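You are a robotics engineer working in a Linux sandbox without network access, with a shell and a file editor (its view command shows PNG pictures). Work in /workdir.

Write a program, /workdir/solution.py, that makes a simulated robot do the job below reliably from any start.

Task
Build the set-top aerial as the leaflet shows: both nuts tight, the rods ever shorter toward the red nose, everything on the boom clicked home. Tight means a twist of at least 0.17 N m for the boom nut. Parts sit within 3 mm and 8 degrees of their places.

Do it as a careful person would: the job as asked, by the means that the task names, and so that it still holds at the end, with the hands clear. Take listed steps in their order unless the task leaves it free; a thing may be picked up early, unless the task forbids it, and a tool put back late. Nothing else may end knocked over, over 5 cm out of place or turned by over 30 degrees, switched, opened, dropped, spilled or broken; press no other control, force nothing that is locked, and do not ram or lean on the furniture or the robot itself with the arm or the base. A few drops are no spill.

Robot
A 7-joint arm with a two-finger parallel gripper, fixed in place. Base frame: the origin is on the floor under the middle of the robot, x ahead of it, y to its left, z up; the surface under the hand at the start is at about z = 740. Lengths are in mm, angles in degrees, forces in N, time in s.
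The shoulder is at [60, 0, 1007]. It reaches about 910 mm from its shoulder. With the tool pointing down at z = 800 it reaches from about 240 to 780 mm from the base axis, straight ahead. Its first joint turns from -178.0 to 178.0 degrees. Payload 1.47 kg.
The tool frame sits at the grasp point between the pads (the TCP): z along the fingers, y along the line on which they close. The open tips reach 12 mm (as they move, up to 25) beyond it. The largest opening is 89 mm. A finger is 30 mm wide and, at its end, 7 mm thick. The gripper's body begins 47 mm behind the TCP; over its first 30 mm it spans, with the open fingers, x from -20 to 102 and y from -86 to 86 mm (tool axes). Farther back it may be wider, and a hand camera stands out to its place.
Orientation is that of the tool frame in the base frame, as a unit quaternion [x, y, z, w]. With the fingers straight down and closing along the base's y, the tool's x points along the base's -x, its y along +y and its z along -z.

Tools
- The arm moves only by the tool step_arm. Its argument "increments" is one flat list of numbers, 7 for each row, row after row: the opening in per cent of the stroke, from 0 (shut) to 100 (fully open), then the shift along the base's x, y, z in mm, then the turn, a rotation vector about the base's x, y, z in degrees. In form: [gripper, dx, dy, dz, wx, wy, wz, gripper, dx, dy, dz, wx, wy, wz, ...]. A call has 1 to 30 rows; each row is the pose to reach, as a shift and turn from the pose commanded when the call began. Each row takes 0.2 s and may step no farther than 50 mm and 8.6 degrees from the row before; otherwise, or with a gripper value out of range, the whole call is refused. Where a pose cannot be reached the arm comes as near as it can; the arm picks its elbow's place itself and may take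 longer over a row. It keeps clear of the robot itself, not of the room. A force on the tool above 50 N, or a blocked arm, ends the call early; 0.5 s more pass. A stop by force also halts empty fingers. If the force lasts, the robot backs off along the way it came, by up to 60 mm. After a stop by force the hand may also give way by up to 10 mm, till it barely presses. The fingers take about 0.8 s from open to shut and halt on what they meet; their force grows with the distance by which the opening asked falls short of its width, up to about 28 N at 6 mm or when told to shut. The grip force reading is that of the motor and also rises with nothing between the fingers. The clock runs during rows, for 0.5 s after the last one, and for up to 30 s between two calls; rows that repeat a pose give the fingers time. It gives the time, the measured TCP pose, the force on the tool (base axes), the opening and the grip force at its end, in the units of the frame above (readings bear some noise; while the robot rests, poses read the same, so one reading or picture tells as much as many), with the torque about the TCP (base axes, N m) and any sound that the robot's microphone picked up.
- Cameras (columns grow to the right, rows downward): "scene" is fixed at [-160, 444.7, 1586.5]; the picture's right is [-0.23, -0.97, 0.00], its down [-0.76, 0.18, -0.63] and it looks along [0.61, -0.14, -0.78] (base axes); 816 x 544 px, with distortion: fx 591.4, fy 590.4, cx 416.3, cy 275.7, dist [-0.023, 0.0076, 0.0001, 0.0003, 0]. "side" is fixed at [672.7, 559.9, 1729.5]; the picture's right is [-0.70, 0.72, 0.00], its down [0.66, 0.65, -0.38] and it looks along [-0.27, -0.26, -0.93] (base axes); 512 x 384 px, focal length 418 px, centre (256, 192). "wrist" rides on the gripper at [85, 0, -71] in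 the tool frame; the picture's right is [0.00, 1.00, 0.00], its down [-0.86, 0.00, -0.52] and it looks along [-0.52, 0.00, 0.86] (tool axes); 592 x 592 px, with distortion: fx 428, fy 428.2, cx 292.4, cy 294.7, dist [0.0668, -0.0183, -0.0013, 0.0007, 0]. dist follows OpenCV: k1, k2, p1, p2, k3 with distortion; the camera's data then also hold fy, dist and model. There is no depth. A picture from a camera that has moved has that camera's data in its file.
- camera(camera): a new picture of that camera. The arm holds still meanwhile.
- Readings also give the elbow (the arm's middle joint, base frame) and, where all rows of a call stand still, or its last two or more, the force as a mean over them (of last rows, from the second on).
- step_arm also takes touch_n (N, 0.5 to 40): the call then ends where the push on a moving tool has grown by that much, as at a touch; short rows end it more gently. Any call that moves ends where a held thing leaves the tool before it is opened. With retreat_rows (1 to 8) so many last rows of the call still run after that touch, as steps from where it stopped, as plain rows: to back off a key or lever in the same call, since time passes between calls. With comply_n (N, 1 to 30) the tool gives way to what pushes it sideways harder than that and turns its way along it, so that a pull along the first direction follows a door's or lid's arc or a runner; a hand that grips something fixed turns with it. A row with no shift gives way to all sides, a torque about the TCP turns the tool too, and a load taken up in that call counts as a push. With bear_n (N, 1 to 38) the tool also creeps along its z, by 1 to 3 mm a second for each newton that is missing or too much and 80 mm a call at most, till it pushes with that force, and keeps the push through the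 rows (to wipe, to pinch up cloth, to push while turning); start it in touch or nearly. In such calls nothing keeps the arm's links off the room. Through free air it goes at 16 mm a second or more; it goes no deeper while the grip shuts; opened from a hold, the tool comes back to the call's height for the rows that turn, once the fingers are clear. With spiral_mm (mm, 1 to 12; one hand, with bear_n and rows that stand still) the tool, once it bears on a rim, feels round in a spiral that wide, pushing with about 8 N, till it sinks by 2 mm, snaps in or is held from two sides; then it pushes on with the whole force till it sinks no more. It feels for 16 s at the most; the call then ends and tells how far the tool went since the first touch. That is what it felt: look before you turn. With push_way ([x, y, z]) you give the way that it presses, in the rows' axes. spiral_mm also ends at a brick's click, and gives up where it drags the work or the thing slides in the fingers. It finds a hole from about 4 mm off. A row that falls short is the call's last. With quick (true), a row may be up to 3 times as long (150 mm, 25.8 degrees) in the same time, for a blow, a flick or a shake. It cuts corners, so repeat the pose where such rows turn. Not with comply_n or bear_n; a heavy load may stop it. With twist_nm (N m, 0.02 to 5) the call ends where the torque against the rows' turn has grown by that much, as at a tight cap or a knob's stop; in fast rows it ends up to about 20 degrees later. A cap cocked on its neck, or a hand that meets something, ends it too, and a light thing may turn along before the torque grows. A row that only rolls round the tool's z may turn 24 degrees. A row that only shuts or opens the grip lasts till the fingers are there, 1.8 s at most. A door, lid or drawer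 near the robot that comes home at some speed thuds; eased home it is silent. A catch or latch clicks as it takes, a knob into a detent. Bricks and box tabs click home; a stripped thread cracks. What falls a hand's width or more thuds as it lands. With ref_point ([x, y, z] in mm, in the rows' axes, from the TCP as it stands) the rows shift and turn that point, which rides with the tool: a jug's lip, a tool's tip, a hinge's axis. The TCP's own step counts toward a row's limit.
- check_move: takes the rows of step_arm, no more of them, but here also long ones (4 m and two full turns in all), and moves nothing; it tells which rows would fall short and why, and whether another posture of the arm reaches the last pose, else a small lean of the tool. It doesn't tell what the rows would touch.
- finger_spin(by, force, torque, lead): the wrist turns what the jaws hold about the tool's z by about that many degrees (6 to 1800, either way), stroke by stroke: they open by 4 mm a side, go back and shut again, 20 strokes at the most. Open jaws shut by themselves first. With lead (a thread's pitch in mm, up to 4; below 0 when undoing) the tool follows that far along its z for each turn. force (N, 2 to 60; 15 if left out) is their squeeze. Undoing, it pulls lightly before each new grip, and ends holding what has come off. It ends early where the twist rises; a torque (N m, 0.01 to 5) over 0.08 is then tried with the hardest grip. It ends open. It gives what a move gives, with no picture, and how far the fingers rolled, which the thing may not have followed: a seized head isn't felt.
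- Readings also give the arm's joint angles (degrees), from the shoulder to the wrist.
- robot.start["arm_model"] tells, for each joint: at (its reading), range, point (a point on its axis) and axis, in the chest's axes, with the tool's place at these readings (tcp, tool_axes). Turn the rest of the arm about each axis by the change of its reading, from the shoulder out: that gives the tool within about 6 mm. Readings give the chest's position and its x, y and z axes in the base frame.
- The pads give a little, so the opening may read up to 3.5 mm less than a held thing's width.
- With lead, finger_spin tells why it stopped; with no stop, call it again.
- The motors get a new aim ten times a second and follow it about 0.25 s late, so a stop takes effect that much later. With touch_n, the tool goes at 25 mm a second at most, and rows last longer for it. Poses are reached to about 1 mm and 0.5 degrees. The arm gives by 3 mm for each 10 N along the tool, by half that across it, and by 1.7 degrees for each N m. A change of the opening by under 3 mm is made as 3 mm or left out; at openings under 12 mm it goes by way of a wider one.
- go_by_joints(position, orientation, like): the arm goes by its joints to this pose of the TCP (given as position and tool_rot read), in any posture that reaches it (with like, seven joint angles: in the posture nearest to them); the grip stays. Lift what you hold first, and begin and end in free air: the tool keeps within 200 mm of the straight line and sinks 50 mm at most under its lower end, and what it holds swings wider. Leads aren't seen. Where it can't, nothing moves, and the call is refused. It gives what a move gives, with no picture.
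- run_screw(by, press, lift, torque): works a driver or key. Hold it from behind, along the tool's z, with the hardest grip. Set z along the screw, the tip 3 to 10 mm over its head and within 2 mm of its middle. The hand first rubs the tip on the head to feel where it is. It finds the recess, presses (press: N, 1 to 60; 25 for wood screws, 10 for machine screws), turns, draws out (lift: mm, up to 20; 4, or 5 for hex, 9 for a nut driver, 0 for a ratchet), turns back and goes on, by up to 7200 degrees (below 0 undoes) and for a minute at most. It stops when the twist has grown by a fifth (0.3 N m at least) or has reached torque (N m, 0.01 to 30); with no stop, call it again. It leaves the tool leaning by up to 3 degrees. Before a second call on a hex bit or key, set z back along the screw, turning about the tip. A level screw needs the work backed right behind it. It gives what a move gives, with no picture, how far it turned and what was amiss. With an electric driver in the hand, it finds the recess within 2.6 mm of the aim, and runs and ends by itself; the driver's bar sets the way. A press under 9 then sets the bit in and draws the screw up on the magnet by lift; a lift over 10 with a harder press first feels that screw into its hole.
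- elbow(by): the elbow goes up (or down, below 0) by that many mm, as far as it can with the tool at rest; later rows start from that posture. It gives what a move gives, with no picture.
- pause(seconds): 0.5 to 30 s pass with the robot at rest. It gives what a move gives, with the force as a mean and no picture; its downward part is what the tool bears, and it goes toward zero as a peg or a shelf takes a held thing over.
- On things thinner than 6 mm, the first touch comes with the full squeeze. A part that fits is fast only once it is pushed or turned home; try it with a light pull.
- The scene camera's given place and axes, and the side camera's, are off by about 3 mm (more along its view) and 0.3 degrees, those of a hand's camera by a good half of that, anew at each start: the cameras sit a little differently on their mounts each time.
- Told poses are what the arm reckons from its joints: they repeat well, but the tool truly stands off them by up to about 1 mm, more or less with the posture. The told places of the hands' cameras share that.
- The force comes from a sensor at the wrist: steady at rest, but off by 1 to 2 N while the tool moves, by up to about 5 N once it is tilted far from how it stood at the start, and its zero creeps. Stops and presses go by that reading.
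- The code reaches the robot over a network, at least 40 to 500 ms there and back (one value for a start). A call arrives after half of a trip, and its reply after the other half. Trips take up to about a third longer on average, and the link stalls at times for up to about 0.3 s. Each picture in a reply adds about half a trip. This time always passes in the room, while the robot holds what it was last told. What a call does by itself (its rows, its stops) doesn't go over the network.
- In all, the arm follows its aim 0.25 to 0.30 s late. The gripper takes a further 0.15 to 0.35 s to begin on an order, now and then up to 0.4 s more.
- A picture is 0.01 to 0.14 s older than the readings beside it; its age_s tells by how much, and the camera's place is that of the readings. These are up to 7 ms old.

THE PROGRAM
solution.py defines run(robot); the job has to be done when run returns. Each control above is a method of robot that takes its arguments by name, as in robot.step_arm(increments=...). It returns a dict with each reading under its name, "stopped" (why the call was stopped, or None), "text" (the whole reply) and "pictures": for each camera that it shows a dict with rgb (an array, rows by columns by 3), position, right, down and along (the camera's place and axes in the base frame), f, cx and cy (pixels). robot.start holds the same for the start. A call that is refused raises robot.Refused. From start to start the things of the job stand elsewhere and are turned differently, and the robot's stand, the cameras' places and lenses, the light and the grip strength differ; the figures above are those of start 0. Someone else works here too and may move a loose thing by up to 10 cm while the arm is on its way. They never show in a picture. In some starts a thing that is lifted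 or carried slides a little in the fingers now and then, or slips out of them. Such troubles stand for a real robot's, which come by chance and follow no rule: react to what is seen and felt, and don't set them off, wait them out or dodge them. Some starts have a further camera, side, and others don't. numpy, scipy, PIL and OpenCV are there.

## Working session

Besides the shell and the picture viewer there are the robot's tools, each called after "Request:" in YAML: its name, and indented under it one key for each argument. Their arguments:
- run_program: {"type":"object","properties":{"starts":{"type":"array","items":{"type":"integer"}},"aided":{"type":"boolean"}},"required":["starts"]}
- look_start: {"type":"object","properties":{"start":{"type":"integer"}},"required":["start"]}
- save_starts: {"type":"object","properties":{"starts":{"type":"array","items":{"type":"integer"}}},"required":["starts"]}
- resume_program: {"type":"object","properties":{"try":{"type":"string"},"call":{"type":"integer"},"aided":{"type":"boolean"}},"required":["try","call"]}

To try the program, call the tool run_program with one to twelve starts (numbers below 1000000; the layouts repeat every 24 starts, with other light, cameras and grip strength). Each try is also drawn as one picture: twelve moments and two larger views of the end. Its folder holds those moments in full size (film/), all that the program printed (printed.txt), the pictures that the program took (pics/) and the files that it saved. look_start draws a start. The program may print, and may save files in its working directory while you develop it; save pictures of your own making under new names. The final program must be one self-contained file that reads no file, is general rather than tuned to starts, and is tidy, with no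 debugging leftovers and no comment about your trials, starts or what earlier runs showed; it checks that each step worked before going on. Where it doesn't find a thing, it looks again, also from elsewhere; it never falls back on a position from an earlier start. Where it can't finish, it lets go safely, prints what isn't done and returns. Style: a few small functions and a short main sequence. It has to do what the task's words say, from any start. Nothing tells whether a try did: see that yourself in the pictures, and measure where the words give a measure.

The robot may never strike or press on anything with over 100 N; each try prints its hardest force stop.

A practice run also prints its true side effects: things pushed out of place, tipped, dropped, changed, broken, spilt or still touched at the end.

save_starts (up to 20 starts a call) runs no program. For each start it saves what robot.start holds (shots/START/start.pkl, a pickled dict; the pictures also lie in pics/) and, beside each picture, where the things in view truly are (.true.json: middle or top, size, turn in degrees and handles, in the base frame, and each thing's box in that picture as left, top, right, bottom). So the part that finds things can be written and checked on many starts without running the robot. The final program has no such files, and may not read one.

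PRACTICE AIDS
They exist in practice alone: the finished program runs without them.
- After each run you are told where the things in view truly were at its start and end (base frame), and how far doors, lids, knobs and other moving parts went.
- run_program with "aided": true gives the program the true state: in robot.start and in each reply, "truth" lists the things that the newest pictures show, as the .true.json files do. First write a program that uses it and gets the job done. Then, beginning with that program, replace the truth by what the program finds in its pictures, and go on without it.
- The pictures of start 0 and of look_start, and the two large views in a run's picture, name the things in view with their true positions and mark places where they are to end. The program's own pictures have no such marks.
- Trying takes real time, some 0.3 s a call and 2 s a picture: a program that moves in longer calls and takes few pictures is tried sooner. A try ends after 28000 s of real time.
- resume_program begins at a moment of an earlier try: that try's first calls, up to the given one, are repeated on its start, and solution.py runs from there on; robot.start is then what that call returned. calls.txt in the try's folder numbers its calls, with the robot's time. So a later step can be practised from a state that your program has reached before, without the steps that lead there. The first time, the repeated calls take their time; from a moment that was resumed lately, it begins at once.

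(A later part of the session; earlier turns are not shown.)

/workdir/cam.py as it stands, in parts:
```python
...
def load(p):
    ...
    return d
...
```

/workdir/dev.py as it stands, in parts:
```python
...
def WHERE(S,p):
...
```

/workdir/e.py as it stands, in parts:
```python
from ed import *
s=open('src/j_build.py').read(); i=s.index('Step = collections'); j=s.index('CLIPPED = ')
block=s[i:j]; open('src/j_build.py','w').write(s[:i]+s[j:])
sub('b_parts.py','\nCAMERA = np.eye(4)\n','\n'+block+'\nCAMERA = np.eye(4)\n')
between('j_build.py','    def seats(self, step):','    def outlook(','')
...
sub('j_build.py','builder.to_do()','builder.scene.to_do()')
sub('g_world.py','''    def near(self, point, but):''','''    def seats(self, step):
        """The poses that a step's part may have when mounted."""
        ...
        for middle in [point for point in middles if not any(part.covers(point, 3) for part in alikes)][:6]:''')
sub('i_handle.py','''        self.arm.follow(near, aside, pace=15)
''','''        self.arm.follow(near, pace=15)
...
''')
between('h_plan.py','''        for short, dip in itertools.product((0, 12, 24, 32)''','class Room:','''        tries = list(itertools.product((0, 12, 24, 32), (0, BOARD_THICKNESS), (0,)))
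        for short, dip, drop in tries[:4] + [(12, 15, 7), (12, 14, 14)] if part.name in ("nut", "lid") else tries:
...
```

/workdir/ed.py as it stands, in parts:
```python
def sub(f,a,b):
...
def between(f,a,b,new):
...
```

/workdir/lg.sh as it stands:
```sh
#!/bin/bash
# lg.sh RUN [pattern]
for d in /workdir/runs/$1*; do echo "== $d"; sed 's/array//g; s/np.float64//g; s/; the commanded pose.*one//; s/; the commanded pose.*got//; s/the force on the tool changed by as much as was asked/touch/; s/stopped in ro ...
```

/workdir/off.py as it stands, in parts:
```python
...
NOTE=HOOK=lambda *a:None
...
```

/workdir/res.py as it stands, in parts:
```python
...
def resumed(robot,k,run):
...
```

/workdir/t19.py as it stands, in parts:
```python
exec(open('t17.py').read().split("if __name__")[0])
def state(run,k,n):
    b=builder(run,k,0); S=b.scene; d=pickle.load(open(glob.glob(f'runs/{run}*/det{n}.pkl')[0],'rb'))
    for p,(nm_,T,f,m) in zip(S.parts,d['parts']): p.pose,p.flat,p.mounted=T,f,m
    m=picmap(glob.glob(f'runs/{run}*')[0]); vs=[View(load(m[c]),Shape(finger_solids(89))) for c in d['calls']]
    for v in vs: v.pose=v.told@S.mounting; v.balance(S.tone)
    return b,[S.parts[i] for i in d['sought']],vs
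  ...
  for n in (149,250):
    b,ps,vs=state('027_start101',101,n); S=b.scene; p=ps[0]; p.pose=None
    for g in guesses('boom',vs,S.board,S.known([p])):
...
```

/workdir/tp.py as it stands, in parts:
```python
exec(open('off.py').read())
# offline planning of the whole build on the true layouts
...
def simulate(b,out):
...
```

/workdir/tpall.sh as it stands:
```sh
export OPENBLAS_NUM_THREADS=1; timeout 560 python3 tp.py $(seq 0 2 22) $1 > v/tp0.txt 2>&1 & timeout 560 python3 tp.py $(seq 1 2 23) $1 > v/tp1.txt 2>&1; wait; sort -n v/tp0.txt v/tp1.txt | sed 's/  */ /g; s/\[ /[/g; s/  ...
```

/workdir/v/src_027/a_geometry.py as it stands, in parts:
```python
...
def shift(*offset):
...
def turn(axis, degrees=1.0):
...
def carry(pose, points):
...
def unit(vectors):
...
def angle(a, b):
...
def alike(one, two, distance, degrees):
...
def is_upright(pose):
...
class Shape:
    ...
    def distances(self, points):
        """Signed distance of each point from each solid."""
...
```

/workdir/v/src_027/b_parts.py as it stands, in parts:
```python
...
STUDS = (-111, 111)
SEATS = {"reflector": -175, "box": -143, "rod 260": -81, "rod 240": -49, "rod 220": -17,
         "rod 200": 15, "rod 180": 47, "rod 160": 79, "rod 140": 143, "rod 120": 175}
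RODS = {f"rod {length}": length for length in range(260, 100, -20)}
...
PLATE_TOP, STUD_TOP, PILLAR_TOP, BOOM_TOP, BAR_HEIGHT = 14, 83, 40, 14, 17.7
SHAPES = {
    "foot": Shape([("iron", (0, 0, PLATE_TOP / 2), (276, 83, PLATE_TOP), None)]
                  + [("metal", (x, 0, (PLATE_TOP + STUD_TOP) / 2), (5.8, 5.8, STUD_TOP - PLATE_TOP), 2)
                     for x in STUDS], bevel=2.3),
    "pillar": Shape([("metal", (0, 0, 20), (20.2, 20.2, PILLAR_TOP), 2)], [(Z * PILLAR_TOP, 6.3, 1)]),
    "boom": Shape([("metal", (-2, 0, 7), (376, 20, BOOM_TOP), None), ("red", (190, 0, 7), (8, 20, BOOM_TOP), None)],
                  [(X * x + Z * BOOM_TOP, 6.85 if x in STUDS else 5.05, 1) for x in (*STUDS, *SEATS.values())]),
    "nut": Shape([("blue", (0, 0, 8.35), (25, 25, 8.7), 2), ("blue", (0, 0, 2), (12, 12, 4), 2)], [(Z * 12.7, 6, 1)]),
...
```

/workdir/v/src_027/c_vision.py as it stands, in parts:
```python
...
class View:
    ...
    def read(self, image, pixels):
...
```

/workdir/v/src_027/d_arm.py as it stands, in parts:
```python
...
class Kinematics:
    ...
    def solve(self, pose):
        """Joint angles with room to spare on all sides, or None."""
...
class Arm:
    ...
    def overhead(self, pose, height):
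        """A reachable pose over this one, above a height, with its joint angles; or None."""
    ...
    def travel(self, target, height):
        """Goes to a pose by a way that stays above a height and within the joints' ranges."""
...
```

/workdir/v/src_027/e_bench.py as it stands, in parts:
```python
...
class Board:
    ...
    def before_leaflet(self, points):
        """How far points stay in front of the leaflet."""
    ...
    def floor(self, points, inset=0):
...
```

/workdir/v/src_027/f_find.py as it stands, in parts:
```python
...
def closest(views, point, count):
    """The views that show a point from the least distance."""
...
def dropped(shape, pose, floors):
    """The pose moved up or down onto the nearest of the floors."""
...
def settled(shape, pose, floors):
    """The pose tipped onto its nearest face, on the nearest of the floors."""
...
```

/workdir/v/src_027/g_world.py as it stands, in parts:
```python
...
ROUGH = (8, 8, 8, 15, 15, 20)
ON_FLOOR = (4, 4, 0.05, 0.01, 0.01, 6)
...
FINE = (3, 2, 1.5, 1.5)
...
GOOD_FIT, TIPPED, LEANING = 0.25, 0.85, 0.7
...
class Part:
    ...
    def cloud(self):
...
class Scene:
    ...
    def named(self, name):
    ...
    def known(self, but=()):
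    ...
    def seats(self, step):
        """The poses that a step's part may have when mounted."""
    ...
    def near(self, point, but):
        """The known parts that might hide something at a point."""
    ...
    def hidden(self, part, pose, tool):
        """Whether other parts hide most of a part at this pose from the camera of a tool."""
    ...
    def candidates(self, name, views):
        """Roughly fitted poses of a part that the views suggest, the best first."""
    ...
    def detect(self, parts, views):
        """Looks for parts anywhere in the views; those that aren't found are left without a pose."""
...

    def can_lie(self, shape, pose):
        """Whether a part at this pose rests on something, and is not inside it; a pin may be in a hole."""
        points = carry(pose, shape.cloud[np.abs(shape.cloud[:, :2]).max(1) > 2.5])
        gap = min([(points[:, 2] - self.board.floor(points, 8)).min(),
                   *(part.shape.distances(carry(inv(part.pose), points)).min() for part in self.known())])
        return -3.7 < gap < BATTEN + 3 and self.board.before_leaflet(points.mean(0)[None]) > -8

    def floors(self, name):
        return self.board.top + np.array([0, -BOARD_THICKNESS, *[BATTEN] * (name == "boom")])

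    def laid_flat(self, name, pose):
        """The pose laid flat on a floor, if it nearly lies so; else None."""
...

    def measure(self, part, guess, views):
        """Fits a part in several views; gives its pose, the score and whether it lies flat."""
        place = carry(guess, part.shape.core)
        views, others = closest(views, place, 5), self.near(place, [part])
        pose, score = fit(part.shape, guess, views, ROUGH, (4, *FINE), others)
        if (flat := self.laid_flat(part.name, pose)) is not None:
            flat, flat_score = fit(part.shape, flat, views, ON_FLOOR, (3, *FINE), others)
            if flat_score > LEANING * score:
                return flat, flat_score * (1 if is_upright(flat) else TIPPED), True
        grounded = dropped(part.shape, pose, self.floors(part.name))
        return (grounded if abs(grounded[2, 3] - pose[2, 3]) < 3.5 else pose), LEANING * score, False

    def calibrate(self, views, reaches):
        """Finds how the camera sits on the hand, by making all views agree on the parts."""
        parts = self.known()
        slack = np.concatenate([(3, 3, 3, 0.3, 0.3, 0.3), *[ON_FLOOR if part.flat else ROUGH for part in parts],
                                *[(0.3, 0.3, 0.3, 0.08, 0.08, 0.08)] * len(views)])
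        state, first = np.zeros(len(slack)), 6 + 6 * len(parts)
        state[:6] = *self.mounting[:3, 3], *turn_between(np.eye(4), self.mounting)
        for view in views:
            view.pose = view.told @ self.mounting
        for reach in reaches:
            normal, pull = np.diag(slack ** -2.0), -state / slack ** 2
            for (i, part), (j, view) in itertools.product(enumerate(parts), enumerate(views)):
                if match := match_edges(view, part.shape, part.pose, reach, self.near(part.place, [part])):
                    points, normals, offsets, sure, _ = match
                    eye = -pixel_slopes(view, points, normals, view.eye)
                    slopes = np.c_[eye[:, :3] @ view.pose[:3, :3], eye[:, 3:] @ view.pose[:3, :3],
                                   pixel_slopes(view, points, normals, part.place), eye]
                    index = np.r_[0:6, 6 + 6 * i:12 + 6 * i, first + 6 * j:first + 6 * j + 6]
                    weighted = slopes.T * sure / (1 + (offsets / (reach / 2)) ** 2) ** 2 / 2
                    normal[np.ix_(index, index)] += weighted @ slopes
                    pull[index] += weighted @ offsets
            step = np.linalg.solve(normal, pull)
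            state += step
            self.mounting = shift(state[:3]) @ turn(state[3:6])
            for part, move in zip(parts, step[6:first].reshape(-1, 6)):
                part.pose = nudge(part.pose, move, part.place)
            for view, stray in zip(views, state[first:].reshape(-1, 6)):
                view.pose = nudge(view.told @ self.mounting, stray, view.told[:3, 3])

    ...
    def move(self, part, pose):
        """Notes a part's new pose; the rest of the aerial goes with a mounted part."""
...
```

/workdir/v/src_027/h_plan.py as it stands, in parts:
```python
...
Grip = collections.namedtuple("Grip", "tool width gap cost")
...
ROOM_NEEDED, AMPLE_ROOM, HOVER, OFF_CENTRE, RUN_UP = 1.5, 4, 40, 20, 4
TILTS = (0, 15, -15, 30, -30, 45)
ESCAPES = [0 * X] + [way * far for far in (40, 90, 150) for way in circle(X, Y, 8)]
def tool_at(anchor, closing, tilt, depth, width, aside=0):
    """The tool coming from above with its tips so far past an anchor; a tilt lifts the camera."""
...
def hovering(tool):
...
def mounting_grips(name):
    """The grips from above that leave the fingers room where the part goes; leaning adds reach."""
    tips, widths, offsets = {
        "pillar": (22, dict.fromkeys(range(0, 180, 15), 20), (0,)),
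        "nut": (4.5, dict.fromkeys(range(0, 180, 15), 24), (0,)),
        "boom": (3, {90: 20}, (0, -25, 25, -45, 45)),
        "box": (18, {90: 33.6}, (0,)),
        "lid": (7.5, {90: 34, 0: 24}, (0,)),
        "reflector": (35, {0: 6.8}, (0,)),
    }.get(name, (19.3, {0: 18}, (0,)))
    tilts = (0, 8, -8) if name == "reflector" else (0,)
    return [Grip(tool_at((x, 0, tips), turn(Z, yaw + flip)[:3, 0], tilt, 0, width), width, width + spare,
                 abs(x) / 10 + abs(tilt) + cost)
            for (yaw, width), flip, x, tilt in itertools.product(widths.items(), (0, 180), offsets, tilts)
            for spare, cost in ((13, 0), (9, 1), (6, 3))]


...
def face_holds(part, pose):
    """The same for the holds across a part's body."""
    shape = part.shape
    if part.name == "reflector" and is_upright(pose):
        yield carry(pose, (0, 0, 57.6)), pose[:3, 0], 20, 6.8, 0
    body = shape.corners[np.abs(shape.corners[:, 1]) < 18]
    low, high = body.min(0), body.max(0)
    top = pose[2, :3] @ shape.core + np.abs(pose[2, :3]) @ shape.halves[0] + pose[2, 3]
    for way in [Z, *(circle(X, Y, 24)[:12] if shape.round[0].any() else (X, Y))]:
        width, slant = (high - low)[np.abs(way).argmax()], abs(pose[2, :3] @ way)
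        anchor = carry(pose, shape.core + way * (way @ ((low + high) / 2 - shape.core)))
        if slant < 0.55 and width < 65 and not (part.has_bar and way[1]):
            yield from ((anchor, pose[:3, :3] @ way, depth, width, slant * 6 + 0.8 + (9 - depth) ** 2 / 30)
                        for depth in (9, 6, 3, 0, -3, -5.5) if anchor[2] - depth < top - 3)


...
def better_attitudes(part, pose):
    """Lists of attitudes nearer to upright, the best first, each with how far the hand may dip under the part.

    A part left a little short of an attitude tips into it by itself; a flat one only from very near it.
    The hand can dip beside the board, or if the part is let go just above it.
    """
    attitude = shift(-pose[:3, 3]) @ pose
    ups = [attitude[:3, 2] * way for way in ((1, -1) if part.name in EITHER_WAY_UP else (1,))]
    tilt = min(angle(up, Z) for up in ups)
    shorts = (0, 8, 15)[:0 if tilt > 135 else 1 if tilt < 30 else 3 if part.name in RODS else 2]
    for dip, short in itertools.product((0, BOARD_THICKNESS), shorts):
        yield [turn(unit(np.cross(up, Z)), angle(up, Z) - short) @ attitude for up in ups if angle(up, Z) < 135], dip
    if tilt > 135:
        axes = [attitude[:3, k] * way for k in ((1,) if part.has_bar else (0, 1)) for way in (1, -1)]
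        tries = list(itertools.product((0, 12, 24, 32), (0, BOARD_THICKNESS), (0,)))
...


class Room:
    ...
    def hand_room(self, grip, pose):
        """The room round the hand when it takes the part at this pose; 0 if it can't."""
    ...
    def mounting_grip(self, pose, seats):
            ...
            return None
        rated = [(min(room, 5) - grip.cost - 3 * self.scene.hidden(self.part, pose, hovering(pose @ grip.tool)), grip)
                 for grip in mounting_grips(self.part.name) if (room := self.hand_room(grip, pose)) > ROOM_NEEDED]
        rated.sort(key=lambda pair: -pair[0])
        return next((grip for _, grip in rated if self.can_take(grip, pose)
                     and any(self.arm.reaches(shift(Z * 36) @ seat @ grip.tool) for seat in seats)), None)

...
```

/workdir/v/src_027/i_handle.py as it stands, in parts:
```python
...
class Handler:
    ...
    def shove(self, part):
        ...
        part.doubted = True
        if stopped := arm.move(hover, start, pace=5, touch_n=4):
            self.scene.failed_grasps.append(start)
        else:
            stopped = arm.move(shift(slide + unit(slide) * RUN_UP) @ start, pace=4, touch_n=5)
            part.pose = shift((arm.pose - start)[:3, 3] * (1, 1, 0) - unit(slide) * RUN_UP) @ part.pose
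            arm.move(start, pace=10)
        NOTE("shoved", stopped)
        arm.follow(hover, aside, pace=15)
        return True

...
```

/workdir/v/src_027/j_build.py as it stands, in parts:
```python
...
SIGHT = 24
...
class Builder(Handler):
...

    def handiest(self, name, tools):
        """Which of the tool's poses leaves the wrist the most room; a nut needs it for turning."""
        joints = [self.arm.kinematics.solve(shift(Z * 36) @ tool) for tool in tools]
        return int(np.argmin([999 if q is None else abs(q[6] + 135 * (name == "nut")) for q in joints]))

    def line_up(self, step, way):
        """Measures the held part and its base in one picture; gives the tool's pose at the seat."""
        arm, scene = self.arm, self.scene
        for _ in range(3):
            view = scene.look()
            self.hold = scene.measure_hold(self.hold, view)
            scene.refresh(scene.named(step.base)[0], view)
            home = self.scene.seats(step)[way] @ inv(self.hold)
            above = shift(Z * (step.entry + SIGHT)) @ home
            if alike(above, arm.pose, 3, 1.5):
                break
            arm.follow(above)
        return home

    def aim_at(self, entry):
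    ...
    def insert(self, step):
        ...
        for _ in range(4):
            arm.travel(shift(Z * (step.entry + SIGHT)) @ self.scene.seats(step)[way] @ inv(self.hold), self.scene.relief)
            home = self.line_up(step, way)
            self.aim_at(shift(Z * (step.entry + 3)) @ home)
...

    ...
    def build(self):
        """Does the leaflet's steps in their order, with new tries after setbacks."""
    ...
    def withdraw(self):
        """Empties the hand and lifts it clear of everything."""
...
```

View /workdir/v/p.png

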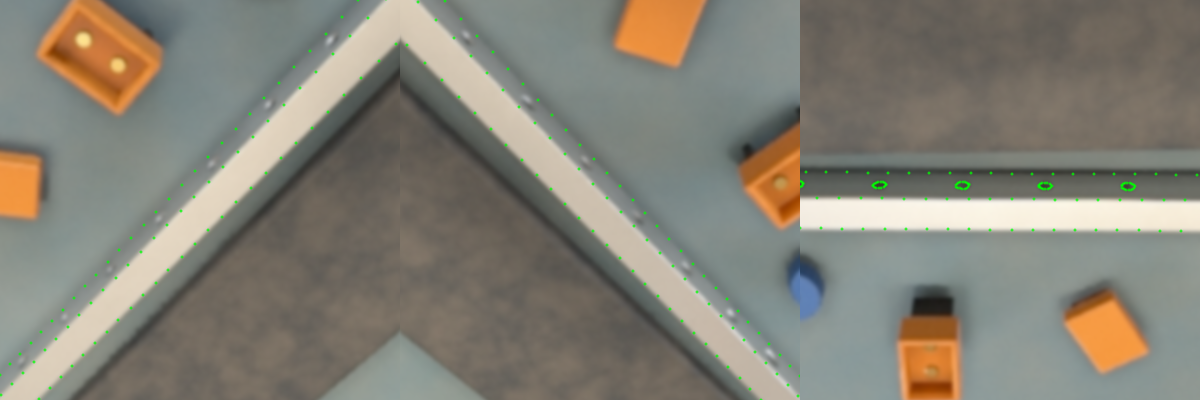

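```bash
cd /workdir && cat ed.py && python3 - <<'E'
import pickle
st=pickle.load(open('/workdir/shots/0/start.pkl','rb')); print(st['arm_model']['range'])
E
cat > e7.py <<'E'
from ed import *
sub('b_parts.py','''                  [(X * x + Z * BOOM_TOP, 6.85 if x in STUDS else 5.05, 1) for x in (*STUDS, *SEATS.values())]),''',
'''                  [(X * x + Z * z, 6.85 if x in STUDS else 5.05, way)
                   for x in (*STUDS, *SEATS.values()) for z, way in ((BOOM_TOP, 1), (0, -1))]),''')
between('g_world.py','    def can_lie(','    def floors(','''    def clearance(self, shape, pose, others):
        """The gap between a part at this pose and other parts; a pin may be in a hole."""
        points = carry(pose, shape.cloud[np.abs(shape.cloud[:, :2]).max(1) > 2.5])
        return min((part.shape.distances(carry(inv(part.pose), points)).min() for part in others), default=np.inf)

    def can_lie(self, shape, pose):
        """Whether a part at this pose rests on something, and is not inside it."""
        points = carry(pose, shape.cloud)
        gap = min((points[:, 2] - self.board.floor(points, 8)).min(), self.clearance(shape, pose, self.known()))
        return -3.7 < gap < BATTEN + 3 and self.board.before_leaflet(points.mean(0)[None]) > -8

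''')
between('g_world.py','    def measure(','    def calibrate(','''    def measure(self, part, guess, views):
        """Fits a part in several views; gives its pose, the score and whether it lies flat.

        The boom's sides mirror the board and hide its roll, so it counts as flat unless something props it.
        """
        shape, floors, place = part.shape, self.floors(part.name), carry(guess, part.shape.core)
        views, others = closest(views, place, 5), self.near(place, [part])
        pose, score = fit(shape, guess, views, ROUGH, (4, *FINE), others)
        unpropped = part.name == "boom" and self.clearance(shape, pose, self.known([part])) > 3
        if unpropped or self.laid_flat(part.name, pose) is not None:
            flat, flat_score = fit(shape, settled(shape, pose, floors), views, ON_FLOOR, (3, *FINE), others)
            if flat_score > (0.5 if unpropped else LEANING) * score:
                return flat, flat_score * (1 if is_upright(flat) else TIPPED), True
        grounded = dropped(shape, pose, floors)
        return (grounded if abs(grounded[2, 3] - pose[2, 3]) < 3.5 else pose), LEANING * score, False

''')
sub('h_plan.py','''    tilts = (0, 8, -8) if name == "reflector" else (0,)
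    return [Grip(tool_at((x, 0, tips), turn(Z, yaw + flip)[:3, 0], tilt, 0, width), width, width + spare,
                 abs(x) / 10 + abs(tilt) + cost)
''','''    tilts = (0, 8, -8, 15, -15) if name in (*RODS, "reflector") else (0,)
    return [Grip(tool_at((x, 0, tips + abs(tilt) / 6.5), turn(Z, yaw + flip)[:3, 0], tilt, 0, width),
                 width, width + spare, abs(x) / 10 + abs(tilt) + cost)
''')
sub('h_plan.py','if slant < 0.55 and','if slant < 0.72 and')
sub('h_plan.py','''    shorts = (0, 8, 15)[:0 if tilt > 135 else 1 if tilt < 30 else 3 if part.name in RODS else 2]
    for dip, short in itertools.product((0, BOARD_THICKNESS), shorts):
        yield [turn(unit(np.cross(up, Z)), angle(up, Z) - short) @ attitude for up in ups if angle(up, Z) < 135], dip
''','''    shorts = (0, 8, 15) if part.name in RODS else (0, 8, 43) if part.name == "boom" else (0, 8)
    for dip, short in itertools.product((0, BOARD_THICKNESS), shorts):
        if tilt < 135 and (not short or tilt > max(30, short + 10)):
            yield [turn(unit(np.cross(up, Z)), angle(up, Z) - short) @ attitude
                   for up in ups if angle(up, Z) < 135], dip
''')
sub('h_plan.py','''        rated = [(min(room, 5) - grip.cost - 3 * self.scene.hidden(self.part, pose, hovering(pose @ grip.tool)), grip)
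                 for grip in mounting_grips(self.part.name) if (room := self.hand_room(grip, pose)) > ROOM_NEEDED]
        rated.sort(key=lambda pair: -pair[0])
''','''        rated, wrist = [], NUT_WRIST * (self.part.name == "nut")
        for grip in mounting_grips(self.part.name):
            if (room := self.hand_room(grip, pose)) > ROOM_NEEDED:
                tool = pose @ grip.tool
                rated.append((min(room, 5) - grip.cost - 3 * self.scene.hidden(self.part, pose, hovering(tool))
                              - abs(self.arm.kinematics.solve(tool)[6] - wrist) / 60, grip))
        rated.sort(key=lambda pair: -pair[0])
''')
sub('h_plan.py','''TILTS = (0''','''NUT_WRIST = -135
TILTS = (0''')
between('j_build.py','    def handiest(','    def line_up(','''    def handiest(self, name, tools):
        """Which of the tool's poses takes the least turning; for a nut, the wrist needs room to turn on."""
        wrist = NUT_WRIST if name == "nut" else 0.8 * self.arm.reading["joint angles"][6]
        joints = [self.arm.kinematics.solve(shift(Z * 36) @ tool) for tool in tools]
        return int(np.argmin([999 if q is None else abs(q[6] - wrist) for q in joints]))

    def bring(self, target):
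        """Carries the held part to a pose. It is turned while it is low, and rises well away from the table's edge."""
        arm, scene, part = self.arm, self.scene, self.scene.in_hand
        here, there = (carry(tool @ self.hold, part.shape.core) for tool in (arm.aim, target))
        along, across, _ = carry(inv(scene.foot.pose), here)
        beyond_boom = abs(along) > SHAPES["boom"].high[0]
        turned = shift(here - there - across * beyond_boom * scene.foot.pose[:3, 1]) @ target
        if (beyond_boom or part.shape.high.max() < 60) and not alike(turned, arm.aim, 30, 30):
            if halfway := arm.overhead(turned, scene.relief):
                arm.travel(halfway[0], scene.relief)
        arm.travel(target, scene.relief)

''')
sub('j_build.py','''            arm.travel(shift(Z * (step.entry + SIGHT)) @ self.scene.seats(step)[way] @ inv(self.hold), self.scene.relief)
''','''            self.bring(shift(Z * (step.entry + SIGHT)) @ self.scene.seats(step)[way] @ inv(self.hold))
''')
sub('i_handle.py','''        if stopped := arm.move(hover, start, pace=5, touch_n=4):''','''        if arm.move(hover, start, pace=5, touch_n=4):''')
sub('i_handle.py','''            stopped = arm.move(shift(slide + unit(slide) * RUN_UP) @ start, pace=4, touch_n=5)
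''','''            arm.move(shift(slide + unit(slide) * RUN_UP) @ start, pace=4, touch_n=5)
            NOTE("shoved", arm.reading["stopped"])
''')
sub('i_handle.py','''        NOTE("shoved", stopped)
''','')
E
python3 e7.py && OPENBLAS_NUM_THREADS=1 python3 t19.py && cat > t20.py <<'E'
exec(open('t19.py').read().split("if __name__")[0].replace('exec(open','exec(open',1)+'' ) if 0 else None
src=open('t19.py').read(); exec(src[:src.rindex("if __name__")])
exec(open('tp.py').read().split("exec(open('off.py').read())")[1].split("if __name__")[0])
b,ps,vs=state('027_start101',101,149); S=b.scene; S.detect(ps,vs); out=[]; NOTE=lambda *a:None
to_do=S.to_do; S.to_do=lambda:[s for s in to_do() if s.name=='boom']; t=time.time(); simulate(b,out); print(time.time()-t,out)
E
OPENBLAS_NUM_THREADS=1 python3 t20.py
```

```text
def sub(f,a,b):
    f='/workdir/src/'+f; s=open(f).read(); assert s.count(a)==1,(f,s.count(a),a); open(f,'w').write(s.replace(a,b))
def between(f,a,b,new):
    f='/workdir/src/'+f; s=open(f).read(); i=s.index(a); j=s.index(b,i) if b else len(s); open(f,'w').write(s[:i]+new+s[j:])
[[-175.0, 175.0], [-116.0, 118.0], [-175.0, 175.0], [-3.0, 181.0], [-175.0, 175.0], [-95.0, 178.0], [-175.0, 175.0]]
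u3 v-39 z5 tilt2 0.46 u3 v-39 z7 tilt1 0.34 False
u-2 v-36 z10 tilt99 0.76 u-2 v-37 z10 tilt90 0.48 True
90 u-2 v-37 z10 tilt90 0.5443764707354461
-90 u-2 v-37 z10 tilt90 0.5486086205973083
u2 v-40 z14 tilt0 0.35 u3 v-41 z15 tilt0 0.29 True
u2 v-35 z13 tilt113 0.68 u3 v-38 z10 tilt90 0.42 True
u4 v-38 z9 tilt7 0.35 u4 v-38 z7 tilt0 0.35 True
u2 v-35 z13 tilt113 0.7 u3 v-38 z10 tilt90 0.42 True
u-106 v128 z61 tilt96 0.15 u-106 v129 z63 tilt103 0.11 False
90 u2 v-38 z10 tilt90 0.5320188968036049
-90 u2 v-38 z10 tilt90 0.5329531516921817
detect boom 0.48 True u-2 v-37 z10 tilt90
4.6456615924835205 ['boom 90>43 L15>49 @[-175 -103]', 'BOOM']
```

```bash
cd /workdir && bash tpall.sh | cut -c1-330
```

```text
0 13s BOOM | box 90>8 L15>67 @[-65 -81] | 240 L30>30 @[-2 -81] | 180* 90>15 L20>55 @[182 -71]
1 24s BOOM | nut L15>15 @[-50 -81] | box 100>0 L30>70 @[-50 -105] | 240 L30>30 @[-2 -81] | reflector* L10>10 @[-206 -105] | 180 L30>30 @[226 -45] | 160* 90>15 L20>55 @[-306 -107]
2 24s reflector* L10>10 @[166 -81] | BOOM | 240 L30>30 @[-2 -81] | reflector:c8 | 220:c8 | 200:c8 | 180 L30>30 @[202 -69] | 160:c15 | 140:c8
3 24s BOOM | box 90>90 L0>0 @[-75 -81] | lid L0>0 @[58 -81] | box 90>0 L30>60 @[-50 -81] | 240 L30>30 @[-2 -81] | 220* 175>102 L20>53 @[245 -129] | 220* 90>8 L30>52 @[285 -103] | 180 L30>30 @[226 -45] | 160* 90>8 L30>52 @[-304 -105]
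4 25s BOOM | nut L15>15 @[-50 -81] | box 101>101 L0>0 @[-74 -105] | box 90>0 L30>60 @[-50 -105] | 240 L30>30 @[-2 -81] | reflector* L10>10 @[-206 -105] | 180 L30>30 @[226 -45]
5 20s BOOM | box 90>90 L0>0 @[-75 -81] | box 90>0 L30>60 @[-50 -81] | reflector* L10>10 @[-50 -81] | 240* 90>90 L15>15 @[-11 -66] | 240* 90>15 L20>55 @[171 -57] | 180 L30>30 @[226 -45] | 160* 71>0 L20>51 @[-302 -105]
6 11s BOOM | 240 L30>30 @[-2 -81] | 180* 90>8 L33>54 @[202 -103]
7 8s BOOM | box 77>0 L15>62 @[-50 -105] | 240* 90>15 L20>55 @[32 -109] | 180 L15>15 @[226 -45]
8 27s nut L0>0 @[178 -33] | BOOM | boom:c2 | box 90>8 L15>67 @[-77 -71] | 240 L30>30 @[-2 -81] | 180 L15>15 @[226 -45] | 160* 114>114 L45>45 @[-302 -89] | 160* 90>15 L20>55 @[194 -67]
9 16s nut L0>0 @[166 -57] | BOOM | box 90>0 L30>60 @[-50 -81] | 240 L30>30 @[-2 -81] | 180 L15>15 @[226 -45] | 160:c8
10 20s nut L0>0 @[166 -57] | BOOM | box 100>100 L0>0 @[-14 -105] | box 90>0 L30>60 @[10 -105] | 240 L30>30 @[-2 -81] | 180 L15>15 @[226 -45] | 160* 90>15 L20>55 @[-318 -119] | 140 90>90 L0>0 @[-263 -48] | 140* 90>15 L20>55 @[-258 -35]
11 14s box 90>0 L30>60 @[-290 -141] | BOOM | 240 L30>30 @[-2 -81] | 180 L30>30 @[226 -45] | 160* 90>15 L20>55 @[-307 -105]
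12 22s BOOM | nut L15>15 @[166 -57] | 240 L30>30 @[-302 -105] | 220 115>115 L25>25 @[284 -97] | 220* 90>8 L30>52 @[296 -104] | 200* 90>8 L30>52 @[287 -107] | 180 L15>15 @[226 -45] | 160* 90>15 L41>52 @[-302 -110]
13 14s BOOM | box 90>90 L0>0 @[-63 -105] | box 90>0 L30>60 @[-50 -105] | 240 L30>30 @[-2 -81] | 180 L15>15 @[226 -45]
14 13s BOOM | boom:c2 | box 90>0 L45>45 @[-50 -81] | 240 L30>30 @[-2 -81] | 220* 90>8 L30>52 @[204 -106] | 180* 90>15 L20>55 @[218 -47]
15 15s BOOM | 240 L30>30 @[-2 -81] | 200* 90>90 L0>0 @[58 -99] | 200* 90>15 L20>55 @[288 -109] | 180 L15>15 @[214 -45] | 160* 90>15 L20>55 @[-302 58] | 140* 90>15 L20>55 @[-270 -59]
16 12s BOOM | 240 L15>15 @[-2 -81] | 220* 90>15 L20>55 @[298 -110] | 180 L30>30 @[226 -45]
17 20s BOOM | boom:c2 | nut L15>15 @[70 -81] | box 90>8 L0>82 @[-329 -131] | 240 L30>30 @[-2 -81] | reflector* L10>10 @[-206 -105] | 180 L30>30 @[226 -45]
18 18s BOOM | box 109>109 L0>0 @[35 -105] | box 90>0 L30>60 @[58 -105] | 240 L30>30 @[-290 -105] | 200 90>90 L0>0 @[-290 -123] | 200* 90>8 L33>54 @[-327 -131] | 180 L15>15 @[226 -45]
19 28s nut L0>0 @[166 -57] | BOOM | nut L15>15 @[166 -57] | 240 L30>30 @[-2 -81] | reflector* L10>10 @[-206 -105] | 220* 90>15 L41>52 @[262 -124] | 180 L30>30 @[226 -45] | 160* 90>15 L20>55 @[-306 -107]
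20 16s nut L0>0 @[166 -57] | BOOM | box 102>0 L30>72 @[-74 -69] | 240 L30>30 @[-2 -81] | 180 L15>15 @[226 -45]
21 18s BOOM | nut L45>45 @[166 -57] | 240 L30>30 @[-2 -81] | 180 L30>30 @[226 -45] | 160* 90>15 L20>55 @[-307 -105]
22 17s BOOM | box 101>101 L0>0 @[-74 -93] | box 90>0 L30>60 @[-50 -93] | 240 L15>15 @[-2 -81] | 180* 90>15 L20>55 @[238 -86] | 160 90>90 L0>0 @[-320 -105] | 160* 90>15 L20>55 @[-307 -105]
23 12s BOOM | 240 L15>15 @[-2 -81] | 180 L30>30 @[226 -45]
```

```bash
cd /workdir && cat res.py; sed -n 147,151p runs/027_start101/calls.txt
```

```text
exec(open('/workdir/dev.py').read())
def resumed(robot,k,run):
    st=pickle.load(open(f'/workdir/shots/{k%24}/start.pkl','rb')); R=_count(robot); R.start=dict(robot.start,arm_model=st['arm_model'])
    sc=pickle.load(open(glob.glob(f'/workdir/runs/{run}*/scene.pkl')[0],'rb'))
    R0=type('R0',(),{'start':st}); b=Builder(R0); b.arm.robot=R; b.arm.reading=R.start; b.arm.aim=pose_of(R.start); _B[0]=b
    S=b.scene; S.board=Board.__new__(Board); S.board.__dict__=sc['board']; S.fixtures=sc['fixtures']; S.mounting=sc['mounting']; S.tone=sc['tone']
    for p,(n,T,f) in zip(S.parts,sc['parts']): p.pose=T; p.flat=f
    return b
def mount(b,upto):
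    S=b.scene
    for s in STEPS[:upto]:
        p=next(p for p in S.named(s.name) if not p.mounted); p.pose=b.scene.seats(s)[0]; p.mounted=True; p.flat=True
def guarded(f):
    def run(robot):
        try: f(robot)
        except Exception:
            import traceback; log(traceback.format_exc())
    return run
147 309.1 s camera
148 313.8 s step_arm
149 313.9 s camera
150 336.3 s step_arm
151 337.3 s step_arm
```

```bash
cd /workdir && cat > solution.py <<'E'
exec(open('/workdir/res.py').read())
@guarded
def run(robot):
    b=resumed(robot,101,'027_start101'); S=b.scene
    d=pickle.load(open('/workdir/runs/027_start101/det149.pkl','rb'))
    for p,(n,T,f,m) in zip(S.parts,d['parts']): p.pose,p.flat,p.mounted=T,f,m
    S.named('boom')[0].doubted=True
    to_do=S.to_do; S.to_do=lambda:[s for s in to_do() if s.name in('boom','nut')]
    b.build(); b.withdraw()
E
```

```text
(no output)
```

Request:
resume_program:
  try: "027_start101"
  call: 148
  aided: true

```text
start 101: the program ran to its end; ended at 830 s after 128 calls; force stops 0; side effects: none; picture: runs/028_start101/film.png
truly, at the start (base frame, mm): aerial boom middle [402.0, 329.0, 763.0], turned -45.0 degrees; boom pillar middle [367.0, 543.0, 768.0], turned -131.0 degrees; boom pillar middle [428.0, 225.0, 760.0], turned 155.0 degrees; boom nut middle [509.0, 311.0, 754.0], turned -45.0 degrees; boom nut middle [551.0, 269.0, 754.0], turned -45.0 degrees; aerial rod middle [682.0, 244.0, 760.0], turned -45.0 degrees; aerial rod middle [311.0, 555.0, 757.0], turned -44.0 degrees; aerial rod middle [736.0, 191.0, 760.0], turned -45.0 degrees; aerial rod middle [288.0, 639.0, 760.0], turned -45.0 degrees; aerial rod middle [655.0, 271.0, 760.0], turned -45.0 degrees; aerial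 rod middle [220.0, 678.0, 753.0], turned 135.0 degrees; aerial rod middle [314.0, 612.0, 760.0], turned -45.0 degrees; aerial rod middle [709.0, 217.0, 760.0], turned -45.0 degrees; twin-rod reflector middle [541.0, 534.0, 779.0], turned 45.0 degrees; terminal box middle [411.0, 381.0, 760.0], turned -135.0 degrees; terminal box lid middle [468.0, 352.0, 755.0], turned -45.0 degrees
truly, at the end (base frame, mm): aerial boom middle [507.0, 435.0, 809.0], turned -45.0 degrees; boom pillar middle [585.0, 357.0, 782.0], turned 164.0 degrees; boom pillar middle [427.0, 514.0, 782.0], turned 106.0 degrees; boom nut middle [427.0, 514.0, 822.0], turned -79.0 degrees; boom nut middle [584.0, 357.0, 822.0], turned -106.0 degrees; aerial rod middle [682.0, 244.0, 760.0], turned -45.0 degrees; aerial rod middle [311.0, 556.0, 757.0], turned -43.0 degrees; aerial rod middle [736.0, 191.0, 760.0], turned -45.0 degrees; aerial rod middle [288.0, 639.0, 760.0], turned -45.0 degrees; aerial rod middle [655.0, 271.0, 760.0], turned -45.0 degrees; aerial rod middle [215.0, 683.0, 749.0], turned -45.0 degrees; aerial rod middle [314.0, 612.0, 760.0], turned -45.0 degrees; aerial rod middle [709.0, 218.0, 760.0], turned -45.0 degrees; twin-rod reflector middle [541.0, 534.0, 779.0], turned 45.0 degrees; terminal box middle [411.0, 382.0, 760.0], turned -135.0 degrees; terminal box lid middle [464.0, 348.0, 755.0], turned -43.0 degrees
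```

```bash
cd /workdir && ./lg.sh 028 "." 170
```

```text
== /workdir/runs/028_start101
[332|7] detect boom 0.46 True u-2 v-37 z10 tilt90
[332|7] rearrange boom u-2 v-37 z10 tilt90 > 43 lean 15 49 ((14.0), (18.5)) [1. 32. 7.] [-175. -103. 763.]
[340|10] sight boom 0.91 [-0.24 -0.23 0. ] [0. 0. -0.04]
[345|13] gripped boom 14.0 14.0 [-0.5 0.3 -0.7]
[357|19] set down boom [-0.1 1.4 -8. ] row 7: touch
[382|30] detect boom 0.41 False u-180 v-105 z12 tilt109
[382|30] rearrange boom u-180 v-105 z12 tilt109 > 43 lean 19 47 ((14.0), (21.0)) [-2. 31. 7.] [-175. -103. 763.]
[389|33] sight boom 0.2 [-0.47 0.46 0.01] [0.13 -0.16 1.08]
[390|34] SETBACK boom the boom is not where it should be None
[412|44] detect boom 0.57 True u-179 v-105 z7 tilt0
[420|48] sight boom 0.77 [0.56 0.5 -0. ] [-0. 0. -0.04]
[425|51] gripped boom 20.0 20 [-0.3 0.1 -0.5]
[433|56] hold boom firm (0.75, ([-0.14, 0.02, -0.06]), ([-0., 0., -0.])) (0.8, ([0.17, 0.01, -0.49]), ([0. , 0.4, 0. ]))
[433|56] sight foot 0.69 [-0.19 -0.19 -0. ] [0. 0. -0.01]
[434|57] miss [-0. 0.05 0. 0.07 0.13 0.06]
[438|58] lowered -0.2 [0.11 -0.6 ] [-0.1 0.3 -0.1]
[438|58] home boom [0.11 -0.6 0.22]
[441|61] sight boom 0.86 [0.76 0.32 0.29] [-0.02 -0.03 0.02]
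[441|61] done boom 0
[452|67] sight nut 0.84 [0.74 0.24 0. ] [0. 0. -0.29]
[457|70] gripped nut 24.5 24 [-0.4 0.1 -0. ]
[464|77] hold nut firm (0.94, ([-0.12, -0.13, -0.01]), ([0., 0., 0.])) (0.94, ([0.25, -0.13, -0.28]), ([0. , 0.7, -0. ]))
[464|77] sight boom 0.6 [0.21 0.67 0. ] [0. 0. -0.1]
[466|78] miss [-0.14 -0.11 0. 0.12 0.01 -0.13]
[467|79] lowered 13.3 [-0.39 0.11] [-0.6 -0.4 0. ]
[468|80] lowered 13.4 [-0.39 0.11] [-0.7 -0.4 0.2]
[477|81] spiral row 5: it sank and bears again, or is held from two sides [-0.2, -0.1, -0.5]
[478|82] lowered 5.0 [0.26 -0.75] [-0.2 0. 0.2]
[486|84] thread None [-3. -2.4 2.4] [0. -0.2 -1.3]
[489|87] pull True [1.4 0. -5. ] 0.0
[490|88] home nut [0.19 -0.87 -3.73]
[553|91] spin 900.0 None [426.2, 514.4, 843.7]
[613|93] spin 900.0 None [426.5, 514.5, 843.1]
[638|95] spin 121.0 the twist at the wrist rose to the torque asked for [426.2, 513.7, 846.4]
[640|97] sight nut 0.81 [-0.2 -0.81 -0.05] [0.04 -0.19 -0.13]
[640|97] done nut 0
[648|102] sight nut 0.87 [-1.56 -1.06 0. ] [0. 0. -0.03]
[653|105] gripped nut 24.8 24 [-0.1 -0.2 0.2]
[658|110] hold nut firm (0.88, ([-0.02, -0.03, 0.03]), ([-0., 0., -0.])) (0.91, ([0.38, -0.04, -0.19]), ([0. , 1.6, -0. ]))
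[658|110] sight boom 0.53 [0.22 0.66 0. ] [0. -0. 0.03]
[660|111] miss [0.25 0.06 0. 0.08 -0.26 0.13]
[661|112] lowered 13.8 [-0.22 -0.21] [-0.3 -0.4 -0.2]
[662|113] lowered 6.0 [-0.55 -1.05] [0.6 -0.5 -2.9]
[671|115] thread None [-1.5 -2.9 0.3] [-0.4 0.7 -1.4]
[673|117] pull True [0.1 -2.5 -3.4] 0.0
[674|118] home nut [0.12 -0.51 -4.6 ]
[738|121] spin 900.0 None [584.0, 358.1, 843.9]
[801|123] spin 900.0 None [583.2, 357.6, 844.3]
[828|125] spin 113.0 the twist at the wrist rose to the torque asked for [584.0, 357.1, 845.8]
[829|127] sight nut 0.86 [-0.37 -0.75 -0.24] [0.02 -0.34 -0.15]
[829|127] done nut 0
```

```bash
cd /workdir && cp runs/027_start101/scene.pkl runs/028_start101/ && cat > t21.py <<'E'
src=open('t19.py').read(); exec(src[:src.rindex("if __name__")])
for run,n in (('028_start101',30),('028_start101',44),('027_start101',149),('027_start101',250),('027_start101',274),('027_start101',123)):
    b,ps,vs=state(run,101,n); S=b.scene; p=ps[0]; last=p.pose; p.pose=None; print(n,len(vs))
    for g in [last]+S.candidates('boom',vs)[:4]:
        p.pose=g; w=WHERE(S,p); r=S.measure(p,g,vs); p.pose=r[0]; print('  ',w,'->',WHERE(S,p),round(r[1],2),r[2],round(S.clearance(p.shape,p.pose,S.known([p])),1)); p.pose=None
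E
OPENBLAS_NUM_THREADS=1 python3 t21.py; python3 pm.py 028 25 28 30
```

```text
Traceback (most recent call last):
  File "/workdir/t21.py", line 3, in <module>
    b,ps,vs=state(run,101,n); S=b.scene; p=ps[0]; last=p.pose; p.pose=None; print(n,len(vs))
            ~~~~~^^^^^^^^^^^
  File "<string>", line 5, in state
KeyError: 25
```

View /workdir/v/p.png

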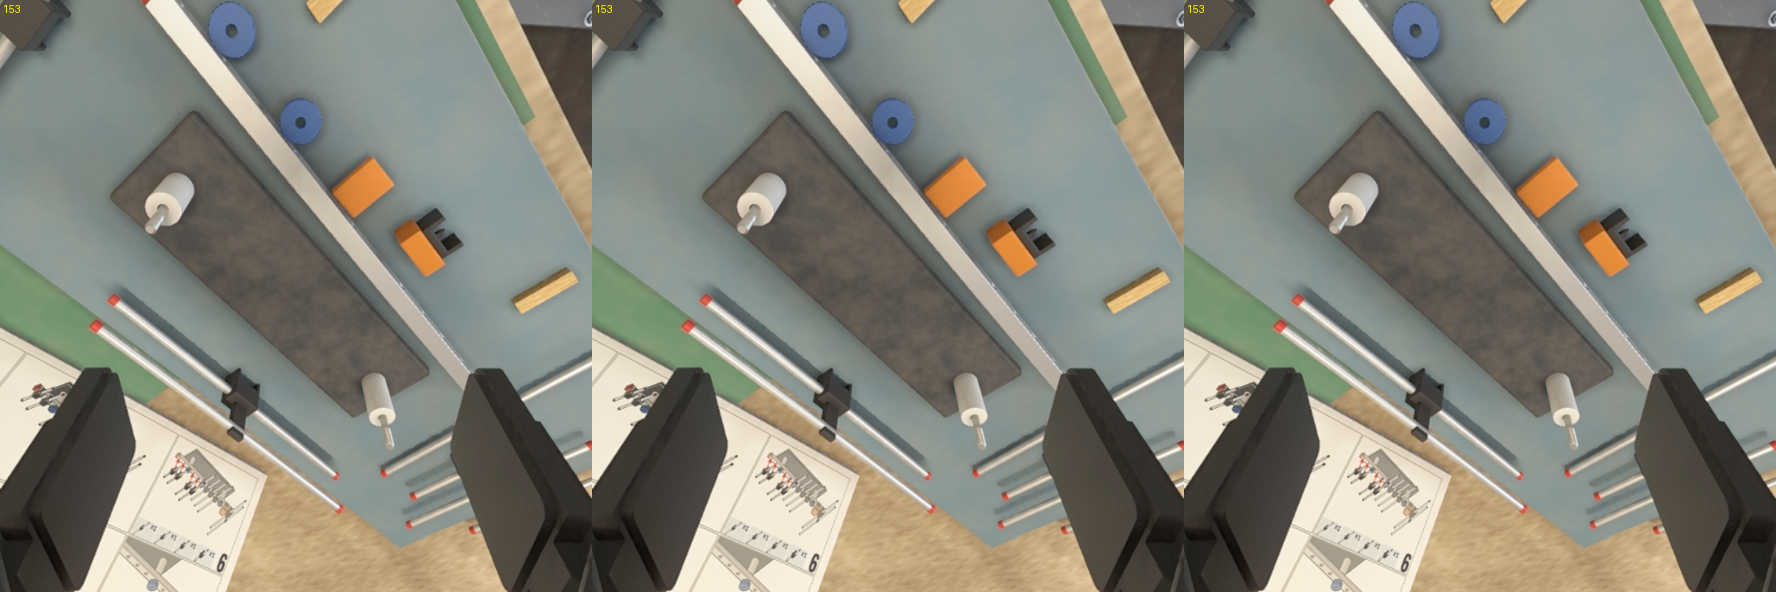

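```bash
cd /workdir && sed -i "s/View(load(m\[c\])/View(load(m[c+(148 if run[:3]=='028' else 0)])/" t19.py && OPENBLAS_NUM_THREADS=1 python3 t21.py; python3 pm.py 028 173 176 178
```

```text
30 3
   u-171 v-104 z12 tilt43 -> u-171 v-104 z10 tilt90 0.04 True 24.2
   u-179 v-104 z12 tilt104 -> u-180 v-105 z12 tilt109 0.41 False 18.7
   u-179 v-104 z12 tilt8 -> u-179 v-105 z15 tilt0 0.26 True 18.3
   u-180 v-71 z18 tilt13 -> u-180 v-69 z18 tilt13 0.29 False -2.3
   u-181 v-76 z24 tilt99 -> u-181 v-77 z22 tilt98 0.25 False 0.8
44 3
   u-180 v-105 z12 tilt109 -> u-180 v-105 z12 tilt107 0.36 False 19.3
   u-178 v-105 z7 tilt6 -> u-179 v-105 z7 tilt0 0.57 True 19.3
   u-179 v-104 z12 tilt102 -> u-178 v-104 z10 tilt90 0.34 True 23.0
   u-179 v-100 z11 tilt101 -> u-178 v-97 z10 tilt90 0.33 True 20.7
   u-179 v-104 z12 tilt10 -> u-179 v-105 z15 tilt0 0.24 True 19.4
149 3
   u-1 v26 z9 tilt0 -> u1 v26 z11 tilt4 0.01 False -8.9
   u-2 v-36 z10 tilt99 -> u-2 v-37 z10 tilt90 0.48 True -1.4
   u3 v-39 z5 tilt2 -> u3 v-39 z7 tilt1 0.34 False -3.1
250 3
   u3 v-36 z12 tilt101 -> u3 v-37 z10 tilt90 0.31 True 10.6
   u2 v-35 z13 tilt113 -> u3 v-38 z10 tilt90 0.42 True 12.6
   u2 v-35 z13 tilt113 -> u3 v-38 z10 tilt90 0.42 True 12.6
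   u2 v-40 z14 tilt0 -> u3 v-41 z15 tilt0 0.29 True 13.2
   u4 v-38 z9 tilt7 -> u4 v-38 z7 tilt0 0.35 True 10.0
274 3
   u2 v-35 z12 tilt112 -> u3 v-35 z12 tilt112 0.43 False 6.7
   u3 v-35 z12 tilt112 -> u3 v-35 z12 tilt112 0.43 False 6.8
   u0 v-42 z22 tilt95 -> u1 v-41 z18 tilt90 0.22 True 16.0
   u3 v-38 z9 tilt7 -> u4 v-38 z7 tilt0 0.39 True 10.1
   u3 v-42 z18 tilt1 -> u2 v-41 z15 tilt0 0.3 True 13.4
123 3
   u-3 v-122 z7 tilt0 -> u-2 v-123 z15 tilt0 0.66 True 17.5
   u76 v-122 z17 tilt95 -> u76 v-122 z18 tilt90 0.39 True 0.3
   u-2 v-122 z15 tilt0 -> u-2 v-123 z15 tilt0 0.66 True 17.5
   u-1 v-121 z18 tilt95 -> u-1 v-121 z18 tilt90 0.37 True 19.4
   u81 v-122 z17 tilt11 -> u80 v-123 z15 tilt0 0.54 True -0.4
```

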